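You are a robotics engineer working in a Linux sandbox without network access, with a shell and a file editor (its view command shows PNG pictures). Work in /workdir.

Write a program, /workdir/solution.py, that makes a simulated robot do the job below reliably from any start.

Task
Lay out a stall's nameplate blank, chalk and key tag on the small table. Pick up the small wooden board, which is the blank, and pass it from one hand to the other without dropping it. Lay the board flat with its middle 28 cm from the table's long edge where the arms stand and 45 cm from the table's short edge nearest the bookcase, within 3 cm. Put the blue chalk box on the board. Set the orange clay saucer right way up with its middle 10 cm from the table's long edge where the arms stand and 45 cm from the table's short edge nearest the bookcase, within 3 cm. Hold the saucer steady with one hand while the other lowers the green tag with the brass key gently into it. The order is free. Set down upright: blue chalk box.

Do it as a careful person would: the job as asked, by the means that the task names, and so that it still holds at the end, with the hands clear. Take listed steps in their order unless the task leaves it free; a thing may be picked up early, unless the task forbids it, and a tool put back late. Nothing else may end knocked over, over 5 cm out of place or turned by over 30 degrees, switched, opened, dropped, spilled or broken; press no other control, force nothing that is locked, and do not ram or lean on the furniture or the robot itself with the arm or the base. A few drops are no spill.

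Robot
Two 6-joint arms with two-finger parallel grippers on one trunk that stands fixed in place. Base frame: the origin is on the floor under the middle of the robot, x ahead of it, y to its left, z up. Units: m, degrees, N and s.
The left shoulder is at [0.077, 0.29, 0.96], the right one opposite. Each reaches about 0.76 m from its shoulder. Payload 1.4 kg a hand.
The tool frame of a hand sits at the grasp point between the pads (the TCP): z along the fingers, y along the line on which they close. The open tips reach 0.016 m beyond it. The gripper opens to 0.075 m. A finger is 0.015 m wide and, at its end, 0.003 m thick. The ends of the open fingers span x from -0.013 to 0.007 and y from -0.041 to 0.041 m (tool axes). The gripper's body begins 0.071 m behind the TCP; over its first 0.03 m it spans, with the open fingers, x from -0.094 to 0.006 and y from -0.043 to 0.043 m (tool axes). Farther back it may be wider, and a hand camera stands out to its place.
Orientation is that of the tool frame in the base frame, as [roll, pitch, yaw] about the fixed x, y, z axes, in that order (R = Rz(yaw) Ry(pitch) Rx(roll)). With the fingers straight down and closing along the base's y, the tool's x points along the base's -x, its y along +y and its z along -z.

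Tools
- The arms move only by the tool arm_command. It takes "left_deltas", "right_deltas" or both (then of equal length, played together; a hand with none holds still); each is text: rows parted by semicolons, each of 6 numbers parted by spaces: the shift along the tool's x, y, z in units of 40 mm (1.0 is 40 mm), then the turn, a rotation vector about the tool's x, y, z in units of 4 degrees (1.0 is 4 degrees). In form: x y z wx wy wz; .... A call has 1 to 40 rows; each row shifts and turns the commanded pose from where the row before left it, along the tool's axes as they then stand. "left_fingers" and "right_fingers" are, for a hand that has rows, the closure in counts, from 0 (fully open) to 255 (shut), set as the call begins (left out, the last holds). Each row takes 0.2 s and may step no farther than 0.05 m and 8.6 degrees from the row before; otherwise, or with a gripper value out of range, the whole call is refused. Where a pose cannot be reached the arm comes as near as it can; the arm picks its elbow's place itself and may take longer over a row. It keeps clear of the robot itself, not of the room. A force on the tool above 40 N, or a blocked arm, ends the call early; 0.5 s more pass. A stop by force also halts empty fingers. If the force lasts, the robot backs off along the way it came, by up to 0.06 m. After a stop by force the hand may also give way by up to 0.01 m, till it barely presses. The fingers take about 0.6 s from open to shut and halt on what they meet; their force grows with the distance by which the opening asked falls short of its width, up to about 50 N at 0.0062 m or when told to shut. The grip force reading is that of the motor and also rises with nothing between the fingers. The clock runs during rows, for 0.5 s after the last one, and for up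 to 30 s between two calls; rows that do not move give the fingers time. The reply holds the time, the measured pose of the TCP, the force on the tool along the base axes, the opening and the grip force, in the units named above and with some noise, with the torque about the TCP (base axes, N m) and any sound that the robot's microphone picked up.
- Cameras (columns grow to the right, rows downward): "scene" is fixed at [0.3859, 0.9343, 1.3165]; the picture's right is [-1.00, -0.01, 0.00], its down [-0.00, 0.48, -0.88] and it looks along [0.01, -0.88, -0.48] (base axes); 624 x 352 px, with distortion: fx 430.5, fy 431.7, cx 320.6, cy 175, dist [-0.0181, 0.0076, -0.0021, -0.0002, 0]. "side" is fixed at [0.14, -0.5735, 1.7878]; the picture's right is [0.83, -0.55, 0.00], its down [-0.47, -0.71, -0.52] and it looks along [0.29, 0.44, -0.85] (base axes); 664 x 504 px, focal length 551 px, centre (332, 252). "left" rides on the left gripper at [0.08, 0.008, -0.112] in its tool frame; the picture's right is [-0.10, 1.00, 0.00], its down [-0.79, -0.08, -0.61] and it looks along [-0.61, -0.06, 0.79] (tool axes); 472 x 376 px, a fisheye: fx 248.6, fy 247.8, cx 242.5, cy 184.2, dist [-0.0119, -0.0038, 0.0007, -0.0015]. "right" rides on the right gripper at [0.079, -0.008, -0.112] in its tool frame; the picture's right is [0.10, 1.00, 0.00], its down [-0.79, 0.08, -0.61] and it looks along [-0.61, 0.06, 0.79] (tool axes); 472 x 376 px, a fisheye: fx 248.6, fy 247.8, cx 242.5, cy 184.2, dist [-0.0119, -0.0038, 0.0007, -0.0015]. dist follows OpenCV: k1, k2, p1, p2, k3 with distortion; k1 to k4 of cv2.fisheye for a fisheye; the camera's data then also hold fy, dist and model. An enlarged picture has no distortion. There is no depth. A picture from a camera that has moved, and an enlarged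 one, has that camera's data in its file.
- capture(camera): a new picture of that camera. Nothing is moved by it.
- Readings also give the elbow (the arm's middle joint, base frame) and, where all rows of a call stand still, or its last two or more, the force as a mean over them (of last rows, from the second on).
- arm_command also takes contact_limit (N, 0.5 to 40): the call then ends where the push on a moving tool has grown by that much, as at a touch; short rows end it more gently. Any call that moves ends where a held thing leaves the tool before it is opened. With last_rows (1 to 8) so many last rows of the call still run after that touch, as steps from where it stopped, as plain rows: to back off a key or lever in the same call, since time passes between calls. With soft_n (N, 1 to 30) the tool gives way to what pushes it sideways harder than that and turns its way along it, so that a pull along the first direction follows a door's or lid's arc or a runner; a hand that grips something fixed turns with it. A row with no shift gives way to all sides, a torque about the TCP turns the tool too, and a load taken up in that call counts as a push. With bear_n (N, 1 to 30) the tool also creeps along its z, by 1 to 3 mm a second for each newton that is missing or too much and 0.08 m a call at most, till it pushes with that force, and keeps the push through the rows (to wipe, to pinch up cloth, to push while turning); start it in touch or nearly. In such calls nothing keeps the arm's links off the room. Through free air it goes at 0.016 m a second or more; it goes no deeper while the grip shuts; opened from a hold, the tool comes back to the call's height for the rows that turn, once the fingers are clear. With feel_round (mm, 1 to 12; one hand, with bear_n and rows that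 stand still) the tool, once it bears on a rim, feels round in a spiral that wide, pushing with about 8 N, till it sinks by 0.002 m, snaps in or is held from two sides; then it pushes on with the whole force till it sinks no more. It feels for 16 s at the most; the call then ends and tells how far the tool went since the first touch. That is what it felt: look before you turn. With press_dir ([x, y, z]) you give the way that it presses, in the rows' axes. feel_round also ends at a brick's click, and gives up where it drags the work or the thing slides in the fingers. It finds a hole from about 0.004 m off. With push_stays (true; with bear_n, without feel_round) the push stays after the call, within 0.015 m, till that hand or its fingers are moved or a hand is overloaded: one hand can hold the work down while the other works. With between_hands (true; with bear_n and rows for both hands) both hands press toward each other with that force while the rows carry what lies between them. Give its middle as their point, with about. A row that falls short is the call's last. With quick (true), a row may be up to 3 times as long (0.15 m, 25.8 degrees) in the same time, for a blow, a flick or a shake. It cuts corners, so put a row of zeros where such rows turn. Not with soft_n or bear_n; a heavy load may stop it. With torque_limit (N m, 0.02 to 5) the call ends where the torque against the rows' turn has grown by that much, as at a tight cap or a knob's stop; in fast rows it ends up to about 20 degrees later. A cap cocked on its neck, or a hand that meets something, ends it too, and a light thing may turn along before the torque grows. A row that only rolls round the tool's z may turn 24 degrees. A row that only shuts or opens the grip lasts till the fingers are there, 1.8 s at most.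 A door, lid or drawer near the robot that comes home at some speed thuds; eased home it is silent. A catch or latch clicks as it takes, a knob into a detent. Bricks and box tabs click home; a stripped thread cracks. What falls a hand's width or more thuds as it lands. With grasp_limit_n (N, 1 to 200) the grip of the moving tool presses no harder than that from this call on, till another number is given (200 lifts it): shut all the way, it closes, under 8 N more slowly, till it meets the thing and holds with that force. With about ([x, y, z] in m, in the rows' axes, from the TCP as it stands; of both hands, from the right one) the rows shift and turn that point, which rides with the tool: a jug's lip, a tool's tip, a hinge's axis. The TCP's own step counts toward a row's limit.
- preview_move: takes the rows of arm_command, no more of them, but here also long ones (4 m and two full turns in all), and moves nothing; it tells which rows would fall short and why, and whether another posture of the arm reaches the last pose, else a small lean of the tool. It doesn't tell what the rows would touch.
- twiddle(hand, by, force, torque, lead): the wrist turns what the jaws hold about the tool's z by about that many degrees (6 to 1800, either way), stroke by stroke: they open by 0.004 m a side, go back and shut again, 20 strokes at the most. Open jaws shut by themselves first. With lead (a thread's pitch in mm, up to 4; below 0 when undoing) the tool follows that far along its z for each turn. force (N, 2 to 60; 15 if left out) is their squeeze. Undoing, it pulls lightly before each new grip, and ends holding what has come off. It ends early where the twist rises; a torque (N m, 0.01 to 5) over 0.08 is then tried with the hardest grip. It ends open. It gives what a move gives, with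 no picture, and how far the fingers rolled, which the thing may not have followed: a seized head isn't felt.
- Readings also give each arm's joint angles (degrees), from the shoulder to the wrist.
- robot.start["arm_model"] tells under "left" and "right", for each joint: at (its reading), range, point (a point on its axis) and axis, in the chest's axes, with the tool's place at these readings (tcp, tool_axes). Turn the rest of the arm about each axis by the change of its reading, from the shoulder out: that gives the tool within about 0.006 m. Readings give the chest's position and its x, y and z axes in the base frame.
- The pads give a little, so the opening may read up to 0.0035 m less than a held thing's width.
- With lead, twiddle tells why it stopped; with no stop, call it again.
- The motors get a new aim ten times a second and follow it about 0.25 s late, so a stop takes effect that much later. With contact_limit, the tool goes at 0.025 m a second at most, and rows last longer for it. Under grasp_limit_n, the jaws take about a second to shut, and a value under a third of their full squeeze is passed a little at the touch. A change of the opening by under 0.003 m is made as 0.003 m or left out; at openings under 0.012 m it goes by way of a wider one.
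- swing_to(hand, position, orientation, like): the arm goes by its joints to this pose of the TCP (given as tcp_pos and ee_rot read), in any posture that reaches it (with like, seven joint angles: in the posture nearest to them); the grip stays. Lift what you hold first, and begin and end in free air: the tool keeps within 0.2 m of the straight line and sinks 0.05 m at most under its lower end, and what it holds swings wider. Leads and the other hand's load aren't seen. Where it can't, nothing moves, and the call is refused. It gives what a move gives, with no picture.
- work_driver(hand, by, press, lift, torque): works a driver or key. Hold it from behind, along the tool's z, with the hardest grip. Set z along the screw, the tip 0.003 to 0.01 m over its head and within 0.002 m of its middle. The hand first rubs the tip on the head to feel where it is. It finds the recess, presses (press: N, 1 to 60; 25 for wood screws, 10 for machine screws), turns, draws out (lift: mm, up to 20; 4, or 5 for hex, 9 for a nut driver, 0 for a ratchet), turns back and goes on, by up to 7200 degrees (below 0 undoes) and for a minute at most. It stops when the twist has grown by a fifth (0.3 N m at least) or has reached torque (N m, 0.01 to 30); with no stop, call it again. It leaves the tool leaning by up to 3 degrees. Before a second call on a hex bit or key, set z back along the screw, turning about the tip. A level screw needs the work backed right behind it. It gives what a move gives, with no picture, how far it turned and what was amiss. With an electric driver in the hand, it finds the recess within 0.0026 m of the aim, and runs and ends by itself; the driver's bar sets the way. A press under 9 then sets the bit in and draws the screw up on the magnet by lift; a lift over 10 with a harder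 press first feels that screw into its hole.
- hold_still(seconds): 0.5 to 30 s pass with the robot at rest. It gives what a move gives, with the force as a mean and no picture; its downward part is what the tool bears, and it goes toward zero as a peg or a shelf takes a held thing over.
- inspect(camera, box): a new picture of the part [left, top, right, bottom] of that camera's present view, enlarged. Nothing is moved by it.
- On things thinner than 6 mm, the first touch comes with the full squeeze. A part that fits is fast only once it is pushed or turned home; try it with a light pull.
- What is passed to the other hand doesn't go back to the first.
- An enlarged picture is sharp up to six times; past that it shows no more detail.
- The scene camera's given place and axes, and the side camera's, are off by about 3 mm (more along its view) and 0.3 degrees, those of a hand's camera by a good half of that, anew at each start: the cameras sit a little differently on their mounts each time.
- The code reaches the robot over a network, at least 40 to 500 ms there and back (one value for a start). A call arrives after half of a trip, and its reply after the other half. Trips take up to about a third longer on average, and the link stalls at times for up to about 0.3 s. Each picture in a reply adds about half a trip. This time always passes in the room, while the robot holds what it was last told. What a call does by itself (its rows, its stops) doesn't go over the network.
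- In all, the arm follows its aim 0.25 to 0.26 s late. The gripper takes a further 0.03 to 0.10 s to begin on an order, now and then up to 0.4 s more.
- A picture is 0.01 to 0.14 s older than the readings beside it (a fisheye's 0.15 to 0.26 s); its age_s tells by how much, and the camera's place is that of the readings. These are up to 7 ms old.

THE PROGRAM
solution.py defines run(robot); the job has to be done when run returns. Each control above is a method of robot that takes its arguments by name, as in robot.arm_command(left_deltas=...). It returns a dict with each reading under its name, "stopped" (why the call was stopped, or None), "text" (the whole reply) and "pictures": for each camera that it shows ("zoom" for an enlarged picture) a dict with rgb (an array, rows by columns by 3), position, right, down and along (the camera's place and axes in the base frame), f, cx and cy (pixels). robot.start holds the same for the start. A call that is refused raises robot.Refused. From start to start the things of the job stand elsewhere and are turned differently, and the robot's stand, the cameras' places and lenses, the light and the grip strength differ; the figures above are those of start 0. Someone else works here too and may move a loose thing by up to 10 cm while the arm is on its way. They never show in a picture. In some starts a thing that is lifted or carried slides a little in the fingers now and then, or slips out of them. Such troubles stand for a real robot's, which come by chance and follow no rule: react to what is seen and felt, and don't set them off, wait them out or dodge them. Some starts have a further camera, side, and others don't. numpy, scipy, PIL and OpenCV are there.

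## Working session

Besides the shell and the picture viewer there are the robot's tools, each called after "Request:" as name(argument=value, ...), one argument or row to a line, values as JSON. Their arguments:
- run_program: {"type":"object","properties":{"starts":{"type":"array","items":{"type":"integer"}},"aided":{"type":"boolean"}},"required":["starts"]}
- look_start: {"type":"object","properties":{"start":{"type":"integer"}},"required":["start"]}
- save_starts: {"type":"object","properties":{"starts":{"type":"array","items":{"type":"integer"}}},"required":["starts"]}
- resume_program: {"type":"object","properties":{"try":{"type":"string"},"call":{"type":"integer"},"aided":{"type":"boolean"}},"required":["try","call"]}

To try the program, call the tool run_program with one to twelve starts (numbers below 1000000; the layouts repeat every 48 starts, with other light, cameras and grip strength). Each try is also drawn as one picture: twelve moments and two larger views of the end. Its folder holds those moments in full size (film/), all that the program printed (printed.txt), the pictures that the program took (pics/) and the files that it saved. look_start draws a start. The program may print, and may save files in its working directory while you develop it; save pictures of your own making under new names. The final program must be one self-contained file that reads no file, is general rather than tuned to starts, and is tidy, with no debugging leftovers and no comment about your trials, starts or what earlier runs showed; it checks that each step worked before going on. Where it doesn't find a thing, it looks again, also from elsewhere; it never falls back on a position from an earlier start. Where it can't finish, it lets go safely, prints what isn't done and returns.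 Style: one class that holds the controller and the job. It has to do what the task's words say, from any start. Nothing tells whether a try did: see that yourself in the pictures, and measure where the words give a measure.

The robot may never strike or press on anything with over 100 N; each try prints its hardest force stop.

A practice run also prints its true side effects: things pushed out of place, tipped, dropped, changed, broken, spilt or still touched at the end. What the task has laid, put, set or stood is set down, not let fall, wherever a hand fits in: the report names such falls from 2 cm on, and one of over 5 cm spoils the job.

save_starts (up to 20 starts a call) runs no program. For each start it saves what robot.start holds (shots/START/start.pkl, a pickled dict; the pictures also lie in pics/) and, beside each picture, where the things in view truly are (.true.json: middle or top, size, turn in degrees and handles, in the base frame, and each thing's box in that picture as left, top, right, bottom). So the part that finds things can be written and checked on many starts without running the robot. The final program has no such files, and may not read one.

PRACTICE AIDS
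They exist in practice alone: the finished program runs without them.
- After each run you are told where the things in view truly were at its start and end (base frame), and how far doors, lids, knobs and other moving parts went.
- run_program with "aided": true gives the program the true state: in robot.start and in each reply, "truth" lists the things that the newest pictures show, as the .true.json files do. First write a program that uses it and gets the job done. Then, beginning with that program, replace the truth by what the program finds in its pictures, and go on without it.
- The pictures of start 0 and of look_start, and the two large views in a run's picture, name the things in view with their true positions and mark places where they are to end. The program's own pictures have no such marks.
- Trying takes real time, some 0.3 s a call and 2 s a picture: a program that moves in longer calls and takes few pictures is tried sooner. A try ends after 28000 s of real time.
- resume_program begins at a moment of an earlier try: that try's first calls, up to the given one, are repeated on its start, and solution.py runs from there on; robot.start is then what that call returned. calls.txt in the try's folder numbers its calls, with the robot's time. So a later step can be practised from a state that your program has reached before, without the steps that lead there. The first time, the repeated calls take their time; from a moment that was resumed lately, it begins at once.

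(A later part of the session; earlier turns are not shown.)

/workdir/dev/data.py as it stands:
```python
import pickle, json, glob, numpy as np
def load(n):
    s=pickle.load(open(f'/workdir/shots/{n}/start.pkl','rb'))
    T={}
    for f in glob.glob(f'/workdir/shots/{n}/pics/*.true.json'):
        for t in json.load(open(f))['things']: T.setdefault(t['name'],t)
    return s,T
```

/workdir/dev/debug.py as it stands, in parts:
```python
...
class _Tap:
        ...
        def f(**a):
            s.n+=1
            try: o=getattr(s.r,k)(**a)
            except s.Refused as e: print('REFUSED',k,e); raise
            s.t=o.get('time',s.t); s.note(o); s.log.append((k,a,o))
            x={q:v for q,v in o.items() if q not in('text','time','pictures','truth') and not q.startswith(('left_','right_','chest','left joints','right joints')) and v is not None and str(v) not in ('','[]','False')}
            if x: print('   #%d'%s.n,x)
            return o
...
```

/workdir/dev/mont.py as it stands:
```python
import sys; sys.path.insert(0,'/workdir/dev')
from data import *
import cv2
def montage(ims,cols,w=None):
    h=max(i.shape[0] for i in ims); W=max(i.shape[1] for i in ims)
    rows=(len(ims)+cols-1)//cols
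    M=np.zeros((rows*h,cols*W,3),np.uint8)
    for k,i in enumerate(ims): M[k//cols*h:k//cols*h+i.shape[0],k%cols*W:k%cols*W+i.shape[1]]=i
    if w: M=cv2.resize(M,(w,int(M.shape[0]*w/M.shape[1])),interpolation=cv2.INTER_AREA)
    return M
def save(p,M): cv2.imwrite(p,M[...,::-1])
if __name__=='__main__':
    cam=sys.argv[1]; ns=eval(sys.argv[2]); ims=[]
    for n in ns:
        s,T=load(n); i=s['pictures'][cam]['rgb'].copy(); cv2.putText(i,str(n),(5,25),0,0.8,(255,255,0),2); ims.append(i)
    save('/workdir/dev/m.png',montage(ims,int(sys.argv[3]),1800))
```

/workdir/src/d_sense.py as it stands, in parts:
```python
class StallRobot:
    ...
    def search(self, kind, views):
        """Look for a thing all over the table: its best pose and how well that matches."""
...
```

Request:
run_program(
  starts=[0,7,14],
  aided=true,
)

```text
start 0: the program ran to its end; ended at 241 s after 142 calls; force stops 0; side effects: none; picture: runs/008_start0/film.png
truly, at the start (base frame, m): small wooden board middle [0.462, -0.21, 0.84], turned -180.0 degrees; side table top top [0.57, -0.05, 0.74], turned 90.0 degrees; blue chalk box middle [0.307, -0.163, 0.758], turned 104.0 degrees; clay saucer middle [0.511, 0.23, 0.754], turned 79.0 degrees; green key fob middle [0.308, 0.136, 0.748], turned -175.0 degrees; key ring middle [0.346, 0.139, 0.743], turned to 1.9 degrees (shut -100.0, open 100.0); brass key middle [0.36, 0.154, 0.742], turned to 1.1 degrees (shut -125.0, open 45.0); mug middle [0.462, -0.228, 0.787], turned -90.0 degrees
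truly, at the end (base frame, m): small wooden board middle [0.537, -0.051, 0.745], turned 106.0 degrees; side table top top [0.57, -0.05, 0.74], turned 90.0 degrees; blue chalk box middle [0.54, -0.049, 0.769], turned -44.0 degrees; clay saucer middle [0.364, -0.057, 0.754], turned 42.0 degrees; green key fob middle [0.359, -0.077, 0.753], turned -160.0 degrees; mug middle [0.462, -0.228, 0.787], turned -90.0 degrees; key ring middle [0.395, -0.064, 0.748], turned to 2.0 degrees (shut -100.0, open 100.0); brass key middle [0.39, -0.044, 0.747], turned to 41.4 degrees (shut -125.0, open 45.0)
truly, parts that move: key ring turns from -100 (shut) to 100 (open) degrees: 1.9 at the start, -85.7 to 2 on the way, 2 at the end; brass key turns from -125 (shut) to 45 (open) degrees: 1.1 at the start, -42 to 41.4 on the way, 41.4 at the end
 5 tilt 0 TRUE [0.308, 0.136, 0.748] yaw -175.0 tilt 0
   #111 look left tag True err [ 2.2 -0.4 -4.7 -0.4 -3.8  0.6] w 68.3 [303 137 747] yaw 7 tilt 0 TRUE [0.308, 0.136, 0.748] yaw -175.0 tilt 0
   #113 shut left 0.0409 19.1 [0.3, -1.0, 0.6] [-23.  53.  91.  61. -12. -26.]
   #115 look left tag True err [ 1.4 -0.4 -5.8 -0.5 -4.   0.6] w 40.9 [303 136 835] yaw 7 tilt 1 TRUE [0.308, 0.134, 0.837] yaw -174.0 tilt 1
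   #117 look left tag True err [-1.  -2.7  1.5 -1.2 -3.1  0.8] w 40.9 [346 -57 849] yaw 45 tilt 1 TRUE [0.35, -0.054, 0.848] yaw -136.0 tilt 1
   #117 look left saucer True err [-1.1 -3.1  1.3 -1.2 -3.2  0.8] w 40.9 [361 -59 755] yaw -150 tilt 1 TRUE [0.363, -0.057, 0.757] yaw 43.0 tilt 4
   #122 settle left over [-2.7  1.9 -2.4  0.6  0.5 -0. ] [-5.8, 3.7, -0.8]
[#123 220s] let_go left
[#126 227s] let_go right
   #131 survey 2s table [569 -51 740] yaw -0 tilt 0; board [538 -53 745] yaw -75 tilt 0; mug [ 462 -216  788] yaw 0 tilt 0; chalk [541 -49 767] yaw 135 tilt 1; tag [348 -77 765] yaw 45 tilt 3
[#131 235s] place_saucer
Setback: the saucer is not to be seen
[#131 235s] recover
   #133 survey 3s table [569 -51 740] yaw -0 tilt 0; board [538 -53 745] yaw -75 tilt 0; mug [ 462 -217  788] yaw 0 tilt 0; chalk [541 -49 767] yaw 135 tilt 1; tag [348 -77 765] yaw 45 tilt 3
[#133 235s] place_saucer
Setback: the saucer is not to be seen
[#133 235s] recover
   #135 survey 3s table [569 -51 740] yaw -0 tilt 0; board [538 -53 745] yaw -75 tilt 0; mug [ 462 -217  788] yaw 0 tilt 0; chalk [541 -49 767] yaw 135 tilt 1; tag [348 -77 765] yaw 45 tilt 3
[#135 235s] place_saucer
Setback: the saucer is not to be seen
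[#135 235s] recover
   #137 survey 3s table [569 -51 740] yaw -0 tilt 0; board [538 -54 745] yaw -75 tilt 0; mug [ 462 -217  788] yaw 0 tilt 0; chalk [541 -49 767] yaw 135 tilt 1; tag [348 -77 765] yaw 45 tilt 3
[#137 235s] place_saucer
Setback: the saucer is not to be seen
[#137 235s] recover
   #139 survey 3s table [569 -51 740] yaw -0 tilt 0; board [538 -53 745] yaw -75 tilt 0; mug [ 462 -217  788] yaw 0 tilt 0; chalk [541 -49 767] yaw 135 tilt 1; tag [348 -77 765] yaw 45 tilt 3
[#139 235s] place_saucer
Setback: the saucer is not to be seen
[#139 235s] recover
   #141 survey 3s table [569 -51 740] yaw -0 tilt 0; board [538 -53 745] yaw -75 tilt 0; mug [ 462 -218  788] yaw 0 tilt 0; chalk [541 -49 767] yaw 135 tilt 1; tag [348 -77 765] yaw 45 tilt 3
Not done: the saucer is not in its place
Not done: the tag is not in the saucer
real time 397 cpu 29

start 7: the program ran to its end; ended at 240 s after 141 calls; force stops 0; side effects: none; picture: runs/008_start7/film.png
truly, at the start (base frame, m): small wooden board middle [0.592, -0.16, 0.84], turned -180.0 degrees; side table top top [0.52, 0.0, 0.74], turned 90.0 degrees; blue chalk box middle [0.375, -0.282, 0.758], turned 9.0 degrees; clay saucer middle [0.538, 0.159, 0.754], turned -101.0 degrees; green key fob middle [0.326, 0.176, 0.748], turned 165.0 degrees; key ring middle [0.363, 0.166, 0.743], turned to 1.9 degrees (shut -100.0, open 100.0); brass key middle [0.381, 0.175, 0.742], turned to 1.1 degrees (shut -125.0, open 45.0)
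truly, at the end (base frame, m): small wooden board middle [0.488, -0.001, 0.745], turned 179.0 degrees; side table top top [0.52, 0.0, 0.74], turned 90.0 degrees; blue chalk box middle [0.49, 0.0, 0.769], turned 0.0 degrees; clay saucer middle [0.311, -0.005, 0.754], turned -114.0 degrees; green key fob middle [0.304, -0.022, 0.753], turned -122.0 degrees; brass key middle [0.308, 0.022, 0.747], turned to 45.0 degrees (shut -125.0, open 45.0); key ring middle [0.324, 0.01, 0.748], turned to 2.0 degrees (shut -100.0, open 100.0); mug middle [0.592, -0.178, 0.787], turned -90.0 degrees
truly, parts that move: key ring turns from -100 (shut) to 100 (open) degrees: 1.9 at the start, -85.1 to 30.2 on the way, 2 at the end; brass key turns from -125 (shut) to 45 (open) degrees: 1.1 at the start, -42.7 to 45 on the way, 45 at the end
ag True err [ 2.3 -1.5 -2.3 -0.4 -2.7 -1.9] w 67.8 [323 177 747] yaw -16 tilt 0 TRUE [0.326, 0.176, 0.748] yaw 165.0 tilt 0
   #109 look left tag True err [ 2.6 -1.5 -2.1 -0.4 -2.8 -1.9] w 67.8 [323 176 747] yaw -17 tilt 0 TRUE [0.326, 0.176, 0.748] yaw 165.0 tilt 0
   #111 shut left 0.0408 18.2 [-2.2, 0.2, 1.1] [-22.  55.  86.  66.  -3.  -6.]
   #113 look left tag True err [ 0.8 -2.  -3.6 -0.6 -2.5 -1.6] w 40.8 [321 177 835] yaw -17 tilt 2 TRUE [0.325, 0.176, 0.838] yaw 165.0 tilt 1
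   #115 look left tag True err [-3.2 -3.   1.6 -0.7 -2.7 -1.2] w 40.8 [304 -11 849] yaw 60 tilt 2 TRUE [0.307, -0.007, 0.85] yaw -118.0 tilt 1
   #115 look left saucer True err [-3.  -3.2  1.7 -0.7 -2.7 -1.1] w 40.8 [310  -7 755] yaw -120 tilt 1 TRUE [0.311, -0.005, 0.754] yaw -114.0 tilt 0
[#120 216s] let_go left
[#123 224s] let_go right
   #128 survey 3s table [520  -3 740] yaw -0 tilt 0; board [487  -2 745] yaw -1 tilt 0; mug [ 592 -168  788] yaw -0 tilt 0; chalk [490  -3 769] yaw 179 tilt 0; tag [302 -24 753] yaw 60 tilt 1
[#128 231s] place_saucer
Setback: the saucer is not to be seen
[#128 231s] recover
   #130 survey 3s table [520  -3 740] yaw -0 tilt 0; board [487  -2 745] yaw -1 tilt 0; mug [ 592 -168  788] yaw -0 tilt 0; chalk [490  -3 769] yaw 179 tilt 0; tag [302 -24 753] yaw 60 tilt 1
[#130 231s] place_saucer
Setback: the saucer is not to be seen
[#130 231s] recover
   #132 survey 3s table [520  -3 740] yaw -0 tilt 0; board [487  -2 745] yaw -1 tilt 0; mug [ 592 -168  788] yaw -0 tilt 0; chalk [490  -3 769] yaw 179 tilt 0; tag [302 -24 753] yaw 60 tilt 1
[#132 231s] place_saucer
Setback: the saucer is not to be seen
[#132 231s] recover
   #134 survey 3s table [520  -3 740] yaw -0 tilt 0; board [487  -2 745] yaw -1 tilt 0; mug [ 592 -168  788] yaw -0 tilt 0; chalk [490  -3 769] yaw 179 tilt 0; tag [302 -24 753] yaw 60 tilt 1
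[#134 231s] place_saucer
Setback: the saucer is not to be seen
[#134 231s] recover
   #136 survey 3s table [520  -3 740] yaw -0 tilt 0; board [487  -2 745] yaw -1 tilt 0; mug [ 592 -168  788] yaw -0 tilt 0; chalk [490  -3 769] yaw 179 tilt 0; tag [302 -24 753] yaw 60 tilt 1
[#136 231s] place_saucer
Setback: the saucer is not to be seen
[#136 231s] recover
   #140 survey 6s table [520  -3 740] yaw -0 tilt 0; board [487  -2 745] yaw -1 tilt 0; mug [ 592 -168  788] yaw -0 tilt 0; chalk [490  -4 769] yaw 178 tilt 0; tag [301 -32 753] yaw -121 tilt 1
Not done: the saucer is not in its place
Not done: the tag is not in the saucer
real time 415 cpu 39

start 14: the program ran to its end; ended at 332 s after 177 calls; force stops 2, the hardest at 40 N; side effects: none; picture: runs/008_start14/film.png
truly, at the start (base frame, m): small wooden board middle [0.61, -0.11, 0.84], turned -180.0 degrees; side table top top [0.57, 0.05, 0.74], turned 90.0 degrees; blue chalk box middle [0.336, 0.007, 0.758], turned -126.0 degrees; clay saucer middle [0.71, 0.242, 0.754], turned -103.0 degrees; green key fob middle [0.442, 0.173, 0.748], turned 164.0 degrees; brass key middle [0.497, 0.172, 0.742], turned to 1.1 degrees (shut -125.0, open 45.0)
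truly, at the end (base frame, m): small wooden board middle [0.536, 0.055, 0.745], turned -150.0 degrees; side table top top [0.57, 0.05, 0.74], turned 90.0 degrees; blue chalk box middle [0.535, 0.053, 0.769], turned 30.0 degrees; clay saucer middle [0.364, 0.046, 0.754], turned 152.0 degrees; green key fob middle [0.358, 0.065, 0.753], turned 140.0 degrees; key ring middle [0.387, 0.04, 0.748], turned to 2.0 degrees (shut -100.0, open 100.0); brass key middle [0.376, 0.023, 0.747], turned to -125.0 degrees (shut -125.0, open 45.0); mug middle [0.61, -0.128, 0.787], turned -90.0 degrees
truly, parts that move: brass key turns from -125 (shut) to 45 (open) degrees: 1.1 at the start, -125 to 4.6 on the way, -125 at the end; key ring turns from -100 (shut) to 100 (open) degrees: 1.9 at the start, -98.2 to 2 on the way, 2 at the end
[-2.7  1.1  4.9 -0.9 -0.3  0.5] w 67.5 [443 171 747] yaw -22 tilt 0 TRUE [0.442, 0.173, 0.748] yaw 164.0 tilt 0
   #152 {'stops so far': '1, the hardest at 40 N'}
   #153 {'stops so far': '1, the hardest at 40 N'}
   #154 {'stops so far': '1, the hardest at 40 N'}
   #155 {'stops so far': '1, the hardest at 40 N'}
   #156 look left tag True err [-2.   1.5  5.2 -0.9 -0.3  0.5] w 67.5 [440 174 747] yaw -15 tilt 0 TRUE [0.442, 0.173, 0.748] yaw 164.0 tilt 0
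   #157 {'stops so far': '1, the hardest at 40 N'}
   #158 {'stops so far': '1, the hardest at 40 N'}
   #159 {'stops so far': '1, the hardest at 40 N'}
   #159 settle left over [ 1.9 -1.3  3.5  1.2 -0.9 -4.7] [-7.0, 7.8, 21.0]
   #160 {'stopped': 'stopped in row 1 (left hand): the force on the tool passed its limit at 40 N (the readings are from after the stop); the commanded pose is now the measured one', 'stops so far': '2, the hardest at 40 N', 'stopped in row 1 (left hand)': 'the force on the tool passed its limit at 40 N (the readings are from after the stop); the commanded pose is now the measured one'}
   #160 shut left 0.0423 2.5 [0.8, -0.5, 0.5] [-20.  31. 127. -10.   1.   0.]
   #161 {'stops so far': '2, the hardest at 40 N'}
   #162 look left tag True err [-3.4 -0.1  4.3 -1.  -0.3  0.2] w 42.3 [434 163 836] yaw -20 tilt 12 TRUE [0.438, 0.164, 0.839] yaw 169.0 tilt 1
   #163 {'stops so far': '2, the hardest at 40 N'}
   #164 look left tag True err [-2.9  1.9  4.  -0.7 -0.1  0.4] w 42.3 [360  61 846] yaw -59 tilt 4 TRUE [0.362, 0.06, 0.851] yaw 129.0 tilt 11
   #164 look left saucer True err [-3.   2.1  4.  -0.6 -0.1  0.5] w 42.3 [363  47 756] yaw -75 tilt 1 TRUE [0.364, 0.046, 0.754] yaw 152.0 tilt 0
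   #165 {'stops so far': '2, the hardest at 40 N'}
   #166 {'stops so far': '2, the hardest at 40 N'}
   #167 {'stops so far': '2, the hardest at 40 N'}
   #168 {'stops so far': '2, the hardest at 40 N'}
[#168 314s] let_go left
   #169 {'stops so far': '2, the hardest at 40 N'}
   #170 {'stops so far': '2, the hardest at 40 N'}
   #171 {'stops so far': '2, the hardest at 40 N'}
[#171 323s] let_go right
   #172 {'stops so far': '2, the hardest at 40 N'}
   #173 {'stops so far': '2, the hardest at 40 N'}
   #174 {'stops so far': '2, the hardest at 40 N'}
   #176 survey 3s table [570  46 740] yaw 0 tilt 0; board [535  54 746] yaw -151 tilt 0; mug [ 610 -106  788] yaw 0 tilt 0; saucer [366  47 754] yaw -0 tilt 0; chalk [535  54 769] yaw -150 tilt 0; tag [357  61 753] yaw -60 tilt 2
real time 565 cpu 41
```

```bash
cd /workdir; head -90 runs/008_start0/printed.txt | cut -c1-220; echo ......; grep -v "{'stops so far'" runs/008_start14/printed.txt | cut -c1-260
```

```text
   #0 look left None False err [ 1.9 -3.9  4.1 -1.3 -3.2  0.9] w 74.9 
   #0 look right None False err [ 2.5  6.6 -1.7  3.9 -0.5  0.9] w 74.9 
   #2 survey 18s table [569 -51 740] yaw -0 tilt 0; board [ 463 -211  840] yaw 1 tilt 0; mug [ 463 -213  788] yaw 0 tilt 0; saucer [512 231 754] yaw -0 tilt 0; chalk [ 307 -164  758] yaw -76 tilt 0; tag [305 135 747] yaw
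[#2 0s] pass_board
   plan 3.16 left skip ((),) (0.3s)
[#3 11s] close_on left board
   #6 look left board True err [-3.1 -0.1 11.6 -1.3 -1.5  0.3] w 59.8 [ 463 -211  841] yaw -0 tilt 0 TRUE [0.462, -0.21, 0.84] yaw -180.0 tilt 0
   #8 look left board True err [-3.8  0.1 11.  -1.3 -1.3  0.2] w 59.8 [ 464 -213  841] yaw -2 tilt 0 TRUE [0.462, -0.21, 0.84] yaw -180.0 tilt 0
   #10 look left board True err [-3.9 -0.2 10.4 -1.3 -1.2  0.1] w 59.8 [ 465 -214  841] yaw -2 tilt 0 TRUE [0.462, -0.21, 0.84] yaw -180.0 tilt 0
   #12 shut left 0.0109 49.7 [-2.1, 1.4, 2.0] [-33.  80.  65. -53. -44. -89.]
   #14 look left board True err [-3.7 -0.4  9.7 -1.3 -1.   0.2] w 10.9 [ 461 -213  850] yaw -4 tilt 4 TRUE [0.46, -0.21, 0.847] yaw 180.0 tilt 4
   plan 1.64 left skip () (0.3s)
   #16 look left board False err [-7.6  1.3  9.   0.  -2.   0.4] w 10.9 [555 183 887] yaw 20 tilt 1 TRUE [0.556, 0.185, 0.887] yaw -157.0 tilt 1
[#16 34s] close_on right board
   #19 look right board True err [  3.5 -10.5 -14.6  -1.1   0.4   1.7] w 59.8 [556 184 886] yaw 20 tilt 2 TRUE [0.556, 0.185, 0.888] yaw -157.0 tilt 1
   #22 look right board True err [  5.3 -10.6 -15.1  -1.4   0.3   1.6] w 59.8 [556 184 886] yaw 21 tilt 2 TRUE [0.556, 0.185, 0.888] yaw -157.0 tilt 1
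   #25 look right board True err [  6.5 -11.1 -16.8  -1.7   0.4   1.6] w 59.8 [556 183 888] yaw 21 tilt 3 TRUE [0.556, 0.185, 0.888] yaw -157.0 tilt 1
   #28 shut right 0.0109 50.0 [-0.2, -0.2, 1.5] [ 31.  68.  81. -70.  63. -80.]
[#28 54s] let_go left
   #33 survey 3s table [569 -51 740] yaw -0 tilt 0; board [555 183 881] yaw 21 tilt 4; mug [ 463 -213  788] yaw 0 tilt 0; saucer [512 230 754] yaw 0 tilt 0; chalk [ 307 -162  758] yaw -76 tilt 0; tag [305 135 747] yaw 8 
[#33 64s] lay_board
   #34 look right board True err [  6.2 -10.6 -16.1  -1.8   0.4   1.7] w 10.9 [553 185 883] yaw 22 tilt 4 TRUE [0.555, 0.185, 0.883] yaw -157.0 tilt 3
   #36 look right board True err [12.4 -2.9 -8.8 -3.5  2.7  2.1] w 10.9 [538 -52 792] yaw -75 tilt 19 TRUE [0.536, -0.055, 0.791] yaw 107.0 tilt 19
   #48 survey 3s table [569 -51 740] yaw -0 tilt 0; board [538 -54 745] yaw -75 tilt 0; mug [ 462 -214  788] yaw 0 tilt 0; saucer [512 229 754] yaw 0 tilt 0; chalk [ 306 -161  758] yaw -76 tilt 0; tag [305 135 747] yaw 8
[#48 92s] place_chalk
   plan 0.32 right skip ((),) (0.2s)
[#48 92s] close_on right chalk
   #51 look right chalk True err [-1.2 -1.2  4.9  2.4  1.5  0.2] w 59.8 [ 305 -162  758] yaw -76 tilt 0 TRUE [0.307, -0.163, 0.758] yaw 104.0 tilt 0
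   #53 look right chalk True err [-0.7 -1.5  5.5  2.3  1.5  0.3] w 59.8 [ 305 -162  758] yaw -76 tilt 0 TRUE [0.307, -0.163, 0.758] yaw 104.0 tilt 0
   #55 look right chalk True err [-0.3 -1.8  5.4  2.2  1.5  0.3] w 59.8 [ 305 -162  758] yaw -76 tilt 0 TRUE [0.307, -0.163, 0.758] yaw 104.0 tilt 0
   #56 shut right 0.0255 19.2 [0.2, -0.9, 1.6] [ 13.  25. 136.  18.  14.  89.]
   #58 look right chalk True err [-1.  -1.5  5.3  2.2  1.6  0.4] w 25.5 [ 301 -163  796] yaw -76 tilt 2 TRUE [0.304, -0.163, 0.796] yaw 104.0 tilt 1
[#58 108s] set_down right
   #61 look right chalk True err [  1.5 -12.8  -7.2  -0.2   4.1   1. ] w 25.5 [536 -59 803] yaw 136 tilt 1 TRUE [0.536, -0.056, 0.805] yaw -44.0 tilt 2
[#65 127s] let_go right
   #70 survey 2s table [569 -51 740] yaw -0 tilt 0; board [538 -54 745] yaw -75 tilt 0; mug [ 462 -215  788] yaw 0 tilt 0; saucer [512 229 754] yaw 0 tilt 0; chalk [541 -49 767] yaw 135 tilt 1; tag [305 135 747] yaw 8 ti
[#70 136s] place_saucer
   plan 0.00 left skip ((),) (0.1s)
[#70 136s] close_on left saucer
   #73 look left saucer True err [ 2.1  3.   3.   1.1 -2.7  0.6] w 28.3 [513 230 754] yaw 105 tilt 0 TRUE [0.511, 0.23, 0.754] yaw 79.0 tilt 0
   #77 look left saucer True err [ 2.4  3.1  3.1  1.  -2.7  0.6] w 28.3 [513 230 754] yaw 105 tilt 0 TRUE [0.511, 0.23, 0.754] yaw 79.0 tilt 0
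   #79 look left saucer True err [ 3.2  4.   3.8  0.9 -2.8  0.7] w 28.3 [513 228 754] yaw 105 tilt 0 TRUE [0.511, 0.23, 0.754] yaw 79.0 tilt 0
   #80 shut left 0.0073 41.2 [-3.1, 0.4, 2.3] [  8.  58.  73.  48. -26.  -8.]
   #82 look left saucer True err [ 2.6  4.1  3.   1.  -2.8  0.7] w 7.3 [508 227 779] yaw 106 tilt 1 TRUE [0.506, 0.229, 0.779] yaw 79.0 tilt 2
[#82 153s] set_down left
   #84 look left saucer True err [ 1.  -2.2  2.6 -0.8 -2.8  0.9] w 7.3 [355 -46 782] yaw 75 tilt 2 TRUE [0.356, -0.048, 0.781] yaw 48.0 tilt 3
   #88 settle left over [-1.3  0.7 -3.1  0.1  0.3  0. ] [-3.1, 2.2, -2.3]
[#89 164s] let_go left
   #94 survey 2s table [569 -51 740] yaw -0 tilt 0; board [538 -54 745] yaw -75 tilt 0; mug [ 462 -215  788] yaw 0 tilt 0; saucer [359 -50 755] yaw 75 tilt 1; chalk [541 -49 767] yaw 135 tilt 1; tag [305 135 747] yaw 8 t
[#94 171s] place_tag
   plan 0.62 left skip () (0.5s)
[#94 171s] close_on right saucer
   #97 look right saucer True err [-0.9 -6.2  0.4  0.6  1.7  1.3] w 27.6 [357 -55 755] yaw -150 tilt 1 TRUE [0.36, -0.054, 0.754] yaw 48.0 tilt 0
   #100 look right saucer True err [-0.8 -6.7 -0.   0.3  1.7  1.3] w 27.6 [357 -55 755] yaw -150 tilt 1 TRUE [0.36, -0.054, 0.754] yaw 48.0 tilt 0
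   #103 look right saucer True err [-0.6 -7.5 -0.7  0.1  1.8  1.4] w 27.6 [357 -55 755] yaw -150 tilt 1 TRUE [0.36, -0.054, 0.754] yaw 48.0 tilt 0
   #104 shut right 0.0066 17.3 [0.5, -0.2, 1.8] [ 24.  25. 146. -17.  20.  85.]
[#104 188s] close_on left tag
   #107 look left tag True err [ 1.8 -0.1 -3.8 -0.2 -3.7  0.5] w 68.3 [303 136 747] yaw 6 tilt 0 TRUE [0.308, 0.136, 0.748] yaw -175.0 tilt 0
   #109 look left tag True err [ 2.  -0.5 -4.2 -0.4 -3.8  0.6] w 68.3 [303 137 747] yaw 5 tilt 0 TRUE [0.308, 0.136, 0.748] yaw -175.0 tilt 0
   #111 look left tag True err [ 2.2 -0.4 -4.7 -0.4 -3.8  0.6] w 68.3 [303 137 747] yaw 7 tilt 0 TRUE [0.308, 0.136, 0.748] yaw -175.0 tilt 0
   #113 shut left 0.0409 19.1 [0.3, -1.0, 0.6] [-23.  53.  91.  61. -12. -26.]
   #115 look left tag True err [ 1.4 -0.4 -5.8 -0.5 -4.   0.6] w 40.9 [303 136 835] yaw 7 tilt 1 TRUE [0.308, 0.134, 0.837] yaw -174.0 tilt 1
   #117 look left tag True err [-1.  -2.7  1.5 -1.2 -3.1  0.8] w 40.9 [346 -57 849] yaw 45 tilt 1 TRUE [0.35, -0.054, 0.848] yaw -136.0 tilt 1
   #117 look left saucer True err [-1.1 -3.1  1.3 -1.2 -3.2  0.8] w 40.9 [361 -59 755] yaw -150 tilt 1 TRUE [0.363, -0.057, 0.757] yaw 43.0 tilt 4
   #122 settle left over [-2.7  1.9 -2.4  0.6  0.5 -0. ] [-5.8, 3.7, -0.8]
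[#123 220s] let_go left
[#126 227s] let_go right
   #131 survey 2s table [569 -51 740] yaw -0 tilt 0; board [538 -53 745] yaw -75 tilt 0; mug [ 462 -216  788] yaw 0 tilt 0; chalk [541 -49 767] yaw 135 tilt 1; tag [348 -77 765] yaw 45 tilt 3
[#131 235s] place_saucer
Setback: the saucer is not to be seen
[#131 235s] recover
   #133 survey 3s table [569 -51 740] yaw -0 tilt 0; board [538 -53 745] yaw -75 tilt 0; mug [ 462 -217  788] yaw 0 tilt 0; chalk [541 -49 767] yaw 135 tilt 1; tag [348 -77 765] yaw 45 tilt 3
[#133 235s] place_saucer
Setback: the saucer is not to be seen
[#133 235s] recover
   #135 survey 3s table [569 -51 740] yaw -0 tilt 0; board [538 -53 745] yaw -75 tilt 0; mug [ 462 -217  788] yaw 0 tilt 0; chalk [541 -49 767] yaw 135 tilt 1; tag [348 -77 765] yaw 45 tilt 3
[#135 235s] place_saucer
Setback: the saucer is not to be seen
[#135 235s] recover
   #137 survey 3s table [569 -51 740] yaw -0 tilt 0; board [538 -54 745] yaw -75 tilt 0; mug [ 462 -217  788] yaw 0 tilt 0; chalk [541 -49 767] yaw 135 tilt 1; tag [348 -77 765] yaw 45 tilt 3
[#137 235s] place_saucer
Setback: the saucer is not to be seen
[#137 235s] recover
   #139 survey 3s table [569 -51 740] yaw -0 tilt 0; board [538 -53 745] yaw -75 tilt 0; mug [ 462 -217  788] yaw 0 tilt 0; chalk [541 -49 767] yaw 135 tilt 1; tag [348 -77 765] yaw 45 tilt 3
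[#139 235s] place_saucer
Setback: the saucer is not to be seen
[#139 235s] recover
   #141 survey 3s table [569 -51 740] yaw -0 tilt 0; board [538 -53 745] yaw -75 tilt 0; mug [ 462 -218  788] yaw 0 tilt 0; chalk [541 -49 767] yaw 135 tilt 1; tag [348 -77 765] yaw 45 tilt 3
Not done: the saucer is not in its place
Not done: the tag is not in the saucer
......
   #0 look left None False err [-1.6 -1.3  3.  -1.3 -0.6  0.7] w 75.0 
   #0 look right None False err [ 0.7 -7.1  6.2  0.1 -3.8 -1.8] w 75.0 
   #2 survey 19s table [570  46 740] yaw 0 tilt 0; board [ 610 -111  841] yaw -180 tilt 0; mug [ 610 -106  788] yaw 0 tilt 0; saucer [711 242 754] yaw 0 tilt 0; chalk [337   8 758] yaw 54 tilt 0; tag [439 174 747] yaw -29 tilt 0
[#2 0s] pass_board
   plan 5.79 right skip ((),) (0.5s)
[#3 12s] close_on right board
   #7 look right board True err [ 4.2  1.   9.7  2.7 -1.7  1.3] w 60.0 [ 614 -110  841] yaw 179 tilt 0 TRUE [0.61, -0.11, 0.84] yaw -180.0 tilt 0
   #9 look right board True err [ 3.9  0.1  9.3  2.6 -2.   1.4] w 60.0 [ 616 -110  841] yaw 179 tilt 0 TRUE [0.61, -0.11, 0.84] yaw -180.0 tilt 0
   #11 look right board True err [ 4.1 -0.9  9.1  2.5 -2.2  1.3] w 60.0 [ 618 -113  841] yaw 179 tilt 0 TRUE [0.61, -0.11, 0.84] yaw -180.0 tilt 0
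   #14 shut right 0.0108 49.5 [-1.3, -0.6, -0.5] [ 45.  67.  99. -74. -63. -90.]
   #16 look right board True err [ 4.7 -0.8  9.3  2.6 -2.3  1.3] w 10.8 [ 617 -118  858] yaw 178 tilt 3 TRUE [0.608, -0.113, 0.857] yaw 180.0 tilt 3
   plan 4.57 right skip () (0.2s)
   #18 look right board True err [-7.6 -4.6 10.8  2.3 -1.5  1.4] w 10.8 [551  55 929] yaw -140 tilt 4 TRUE [0.545, 0.064, 0.927] yaw -139.0 tilt 4
[#18 44s] close_on left board
   #21 look left board True err [-5.3  1.6  2.3  0.   0.  -1. ] w 60.0 [552  57 927] yaw -139 tilt 4 TRUE [0.545, 0.064, 0.927] yaw -139.0 tilt 4
   #23 look left board True err [-5.8  4.6  2.1  0.1 -0.  -0.7] w 60.0 [552  58 928] yaw -139 tilt 4 TRUE [0.545, 0.064, 0.927] yaw -139.0 tilt 4
   #25 look left board True err [-5.1  5.7  1.4  0.1 -0.  -0.7] w 60.0 [552  58 928] yaw -138 tilt 4 TRUE [0.545, 0.064, 0.927] yaw -139.0 tilt 4
   #27 shut left 0.0108 49.5 [-0.6, 0.3, 1.9] [ -2.  56. 102. -73. -60. -99.]
[#27 64s] let_go right
   #32 survey 4s table [570  46 740] yaw 0 tilt 0; board [552  56 926] yaw -139 tilt 4; mug [ 610 -106  788] yaw 0 tilt 0; saucer [711 241 754] yaw 0 tilt 0; chalk [337   8 758] yaw 54 tilt 0; tag [439 174 747] yaw -29 tilt 0
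[#32 75s] lay_board
   #33 look left board True err [-4.6  6.   1.3  0.2  0.  -0.6] w 10.8 [553  57 927] yaw -138 tilt 5 TRUE [0.544, 0.063, 0.924] yaw -139.0 tilt 4
   #35 look left board True err [-2.4  6.3  1.9 -0.6  0.   0. ] w 10.8 [544  44 785] yaw -149 tilt 19 TRUE [0.537, 0.052, 0.789] yaw -149.0 tilt 19
   #47 survey 4s table [570  46 740] yaw 0 tilt 0; board [535  54 746] yaw -150 tilt 0; mug [ 610 -106  788] yaw 0 tilt 0; saucer [712 242 754] yaw 0 tilt 0; chalk [337   8 758] yaw 54 tilt 0; tag [439 174 747] yaw -29 tilt 0
[#47 100s] place_chalk
   plan 0.21 left skip ((),) (0.2s)
[#47 100s] close_on left chalk
   #50 look left chalk True err [ 1.7  2.4  2.8 -0.8  0.   1. ] w 59.7 [336   6 758] yaw 54 tilt 0 TRUE [0.336, 0.007, 0.758] yaw -126.0 tilt 0
   #52 look left chalk True err [ 2.3  2.1  2.8 -0.7 -0.   0.9] w 59.7 [335   5 758] yaw 54 tilt 0 TRUE [0.336, 0.007, 0.758] yaw -126.0 tilt 0
   #54 look left chalk True err [ 2.8  2.2  2.7 -0.7 -0.   0.9] w 59.7 [335   4 758] yaw 54 tilt 0 TRUE [0.336, 0.007, 0.758] yaw -126.0 tilt 0
   #56 shut left 0.0258 19.1 [-2.6, 2.2, -0.1] [-43.  42.  99.  38. -24.  84.]
   #58 look left chalk True err [ 2.7  2.1  2.4 -0.7 -0.1  0.9] w 25.8 [330   6 792] yaw 54 tilt 3 TRUE [0.332, 0.01, 0.792] yaw -126.0 tilt 2
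[#58 120s] set_down left
   #60 look left chalk True err [-2.2 -2.5  2.1 -1.1  0.2  0.1] w 25.8 [527  48 807] yaw -150 tilt 1 TRUE [0.525, 0.047, 0.807] yaw 30.0 tilt 2
[#65 137s] let_go left
   #70 survey 4s table [570  46 740] yaw 0 tilt 0; board [535  54 746] yaw -151 tilt 0; mug [ 610 -106  788] yaw 0 tilt 0; saucer [711 241 754] yaw 0 tilt 0; chalk [535  54 769] yaw -150 tilt 0; tag [439 174 747] yaw -29 tilt 0
[#70 146s] place_saucer
   plan 0.00 left skip ((),) (0.1s)
[#70 146s] close_on left saucer
   #73 look left saucer True err [-0.3  0.9  4.6 -1.  -0.5  0.2] w 27.6 [710 240 754] yaw 165 tilt 0 TRUE [0.71, 0.242, 0.754] yaw -103.0 tilt 0
   #75 look left saucer True err [ 0.2  1.2  4.6 -1.  -0.5  0.2] w 27.6 [710 241 754] yaw 165 tilt 0 TRUE [0.71, 0.242, 0.754] yaw -103.0 tilt 0
   #77 look left saucer True err [ 0.5  1.7  4.2 -1.  -0.5  0.2] w 27.6 [711 241 754] yaw 165 tilt 0 TRUE [0.71, 0.242, 0.754] yaw -103.0 tilt 0
   #81 shut left 0.0063 44.4 [7.0, 1.3, -0.6] [  1.  69.  51.  35.  -6. -75.]
   #83 look left saucer True err [-0.3  1.8  3.  -0.9 -0.3  0.3] w 6.3 [703 245 768] yaw 167 tilt 2 TRUE [0.7, 0.246, 0.769] yaw -99.0 tilt 2
[#83 166s] set_down left
   #85 look left saucer True err [ 1.8  0.6  3.8 -0.8 -0.5  0.8] w 6.3 [364  49 785] yaw 60 tilt 2 TRUE [0.364, 0.05, 0.785] yaw 154.0 tilt 2
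[#89 180s] let_go left
   #94 survey 3s table [570  46 740] yaw 0 tilt 0; board [535  54 746] yaw -151 tilt 0; mug [ 610 -106  788] yaw 0 tilt 0; saucer [365  46 756] yaw 60 tilt 1; chalk [535  54 769] yaw -150 tilt 0; tag [439 174 747] yaw -29 tilt 0
[#94 188s] place_tag
   plan 0.37 left skip () (0.7s)
[#94 188s] close_on right saucer
   #97 look right saucer True err [ 0.2 -1.   2.2  2.2 -1.4 -1.2] w 27.6 [363  41 756] yaw -75 tilt 1 TRUE [0.362, 0.044, 0.754] yaw 154.0 tilt 0
   #99 look right saucer True err [-0.2 -1.   2.6  2.1 -1.5 -1.2] w 27.6 [363  42 756] yaw -75 tilt 1 TRUE [0.362, 0.044, 0.754] yaw 154.0 tilt 0
   #101 look right saucer True err [-0.8 -0.4  2.7  2.1 -1.5 -1.2] w 27.6 [363  43 756] yaw -75 tilt 1 TRUE [0.362, 0.044, 0.754] yaw 154.0 tilt 0
   #104 shut right 0.0069 20.2 [-2.6, -2.1, 1.8] [32. 52. 83. 40. 22. 17.]
[#104 206s] close_on left tag
   #107 look left tag True err [-1.4  0.9  4.5 -1.  -0.4  0.3] w 68.4 [441 171 747] yaw -24 tilt 0 TRUE [0.442, 0.173, 0.748] yaw 164.0 tilt 0
   #109 look left tag True err [-1.8  0.9  4.7 -1.  -0.3  0.3] w 68.4 [443 172 747] yaw -21 tilt 0 TRUE [0.442, 0.173, 0.748] yaw 164.0 tilt 0
   #113 settle left over [-3.1  1.9  2.7  0.4  0.8  0.5] [-11.1, 1.1, 19.5]
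   #114 look left tag True err [-2.   0.5  4.9 -1.  -0.3  0.2] w 68.1 [440 175 747] yaw -17 tilt 0 TRUE [0.442, 0.173, 0.748] yaw 164.0 tilt 0
   #117 settle left over [-1.  -1.8  2.3  0.1 -0.4 -2.5] [-12.5, 5.0, 27.7]
   #118 {'stopped': 'stopped in row 1 (left hand): the force on the tool passed its limit at 40 N (the readings are from after the stop); the commanded pose is now the measured one', 'stops so far': '1, the hardest at 40 N', 'stopped in row 1 (left hand)': 'th
   #118 shut left 0.0477 0.0 [1.5, -0.4, 0.3] [-19.  31. 127. -11.   1.  -0.]
   #120 look left tag False err [-3.5 -0.8  4.1 -1.  -0.3  0. ] w 47.7 [440 171 842] yaw -18 tilt 1 TRUE [0.442, 0.173, 0.748] yaw 164.0 tilt 0
   #122 look left tag False err [-2.5  0.8  4.1 -0.8 -0.1  0.4] w 47.7 [360  58 846] yaw -59 tilt 1 TRUE [0.442, 0.173, 0.748] yaw 164.0 tilt 0
   #122 look left saucer True err [-2.6  1.1  4.1 -0.7 -0.1  0.5] w 47.7 [363  46 756] yaw -75 tilt 1 TRUE [0.363, 0.046, 0.755] yaw 152.0 tilt 1
[#127 244s] let_go left
[#130 252s] let_go right
   #137 survey 7s table [570  46 740] yaw 0 tilt 0; board [535  54 746] yaw -151 tilt 0; mug [ 610 -106  788] yaw 0 tilt 0; saucer [366  48 756] yaw -75 tilt 1; chalk [535  54 769] yaw -150 tilt 0; tag [439 174 747] yaw -30 tilt 0
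[#137 259s] place_tag
   plan 0.37 left skip () (0.6s)
[#137 259s] close_on right saucer
   #140 look right saucer True err [-0.7 -0.6  2.3  2.1 -1.6 -1.3] w 27.9 [364  43 756] yaw -75 tilt 1 TRUE [0.364, 0.046, 0.754] yaw 152.0 tilt 0
   #143 look right saucer True err [-1.1 -0.4  2.4  2.  -1.6 -1.3] w 27.9 [364  44 756] yaw -75 tilt 1 TRUE [0.364, 0.046, 0.754] yaw 152.0 tilt 0
   #145 look right saucer True err [-1.5  0.   2.6  2.1 -1.5 -1.3] w 27.9 [363  44 756] yaw -75 tilt 1 TRUE [0.364, 0.046, 0.754] yaw 152.0 tilt 0
   #146 shut right 0.0069 17.8 [-0.6, -0.6, 1.7] [32. 52. 83. 40. 23. 17.]
[#146 277s] close_on left tag
   #149 look left tag True err [-2.6  0.7  5.  -0.9 -0.4  0.6] w 67.5 [441 171 747] yaw -25 tilt 0 TRUE [0.442, 0.173, 0.748] yaw 164.0 tilt 0
   #151 look left tag True err [-2.7  1.1  4.9 -0.9 -0.3  0.5] w 67.5 [443 171 747] yaw -22 tilt 0 TRUE [0.442, 0.173, 0.748] yaw 164.0 tilt 0
   #156 look left tag True err [-2.   1.5  5.2 -0.9 -0.3  0.5] w 67.5 [440 174 747] yaw -15 tilt 0 TRUE [0.442, 0.173, 0.748] yaw 164.0 tilt 0
   #159 settle left over [ 1.9 -1.3  3.5  1.2 -0.9 -4.7] [-7.0, 7.8, 21.0]
   #160 {'stopped': 'stopped in row 1 (left hand): the force on the tool passed its limit at 40 N (the readings are from after the stop); the commanded pose is now the measured one', 'stops so far': '2, the hardest at 40 N', 'stopped in row 1 (left hand)': 'th
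   #160 shut left 0.0423 2.5 [0.8, -0.5, 0.5] [-20.  31. 127. -10.   1.   0.]
   #162 look left tag True err [-3.4 -0.1  4.3 -1.  -0.3  0.2] w 42.3 [434 163 836] yaw -20 tilt 12 TRUE [0.438, 0.164, 0.839] yaw 169.0 tilt 1
   #164 look left tag True err [-2.9  1.9  4.  -0.7 -0.1  0.4] w 42.3 [360  61 846] yaw -59 tilt 4 TRUE [0.362, 0.06, 0.851] yaw 129.0 tilt 11
   #164 look left saucer True err [-3.   2.1  4.  -0.6 -0.1  0.5] w 42.3 [363  47 756] yaw -75 tilt 1 TRUE [0.364, 0.046, 0.754] yaw 152.0 tilt 0
[#168 314s] let_go left
[#171 323s] let_go right
   #176 survey 3s table [570  46 740] yaw 0 tilt 0; board [535  54 746] yaw -151 tilt 0; mug [ 610 -106  788] yaw 0 tilt 0; saucer [366  47 754] yaw -0 tilt 0; chalk [535  54 769] yaw -150 tilt 0; tag [357  61 753] yaw -60 tilt 2
real time 565 cpu 41
```

View /workdir/runs/008_start0/film.png

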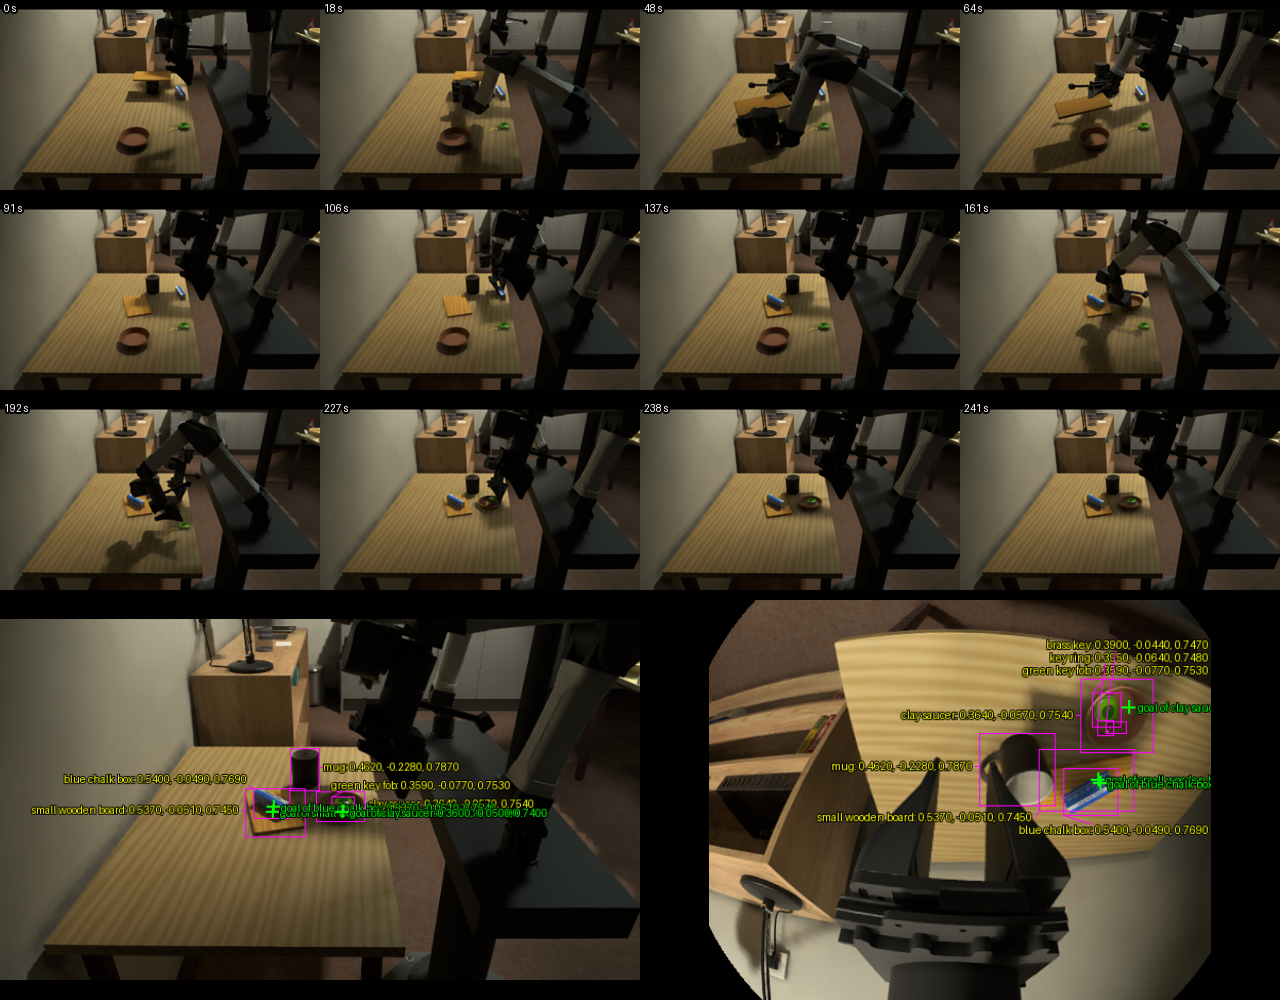

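```bash
cd /workdir; cat > dev/ovs.py <<'E'
import sys,glob,re; sys.path.insert(0,'/workdir/dev')
from mont import *
d=glob.glob('/workdir/runs/'+sys.argv[1])[0]; lo,hi=int(sys.argv[2]),int(sys.argv[3])
fs=[f for f in sorted(glob.glob(d+'/ov_*.jpg')) if lo<=int(re.search(r'ov_(\d+)',f).group(1))<=hi]
if len(sys.argv)>4: fs=[f for f in fs if re.search(sys.argv[4],f.split('/')[-1])]
ims=[cv2.imread(f)[...,::-1] for f in fs[:12]]
ims=[cv2.resize(i,(472,int(i.shape[0]*472/i.shape[1]))) if i.shape[1]!=472 else i for i in ims]
save('/workdir/dev/m.png',montage(ims,min(len(ims),3 if len(ims)<10 else 4),None if len(ims)<10 else 1600)); print(len(fs))
E
python3 dev/ovs.py 008_start14 7 114 "_(007|011|018|025|035|077|101|109|114)_"; ls runs/008_start14 runs/008_start14/film | head -80 | tr '\n' ' '; du -sh runs/008_start14
```

```text
9
runs/008_start14: calls.txt end.jpg film film.png log.pkl ov_000_left.jpg ov_000_right.jpg ov_007_right.jpg ov_009_right.jpg ov_011_right.jpg ov_016_right.jpg ov_018_right.jpg ov_021_left.jpg ov_023_left.jpg ov_025_left.jpg ov_033_left.jpg ov_035_left.jpg ov_050_left.jpg ov_052_left.jpg ov_054_left.jpg ov_058_left.jpg ov_060_left.jpg ov_073_left.jpg ov_075_left.jpg ov_077_left.jpg ov_083_left.jpg ov_085_left.jpg ov_097_right.jpg ov_099_right.jpg ov_101_right.jpg ov_107_left.jpg ov_109_left.jpg ov_114_left.jpg ov_120_left.jpg ov_122_left.jpg ov_140_right.jpg ov_143_right.jpg ov_145_right.jpg ov_149_left.jpg ov_151_left.jpg ov_156_left.jpg ov_162_left.jpg ov_164_left.jpg pics printed.txt solution.py  runs/008_start14/film: 00_0s.png 01_33s.png 02_54s.png 03_75s.png 04_92s.png 05_115s.png 06_146s.png 07_174s.png 08_200s.png 09_252s.png 10_288s.png 11_332s.png 56M	runs/008_start14
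```

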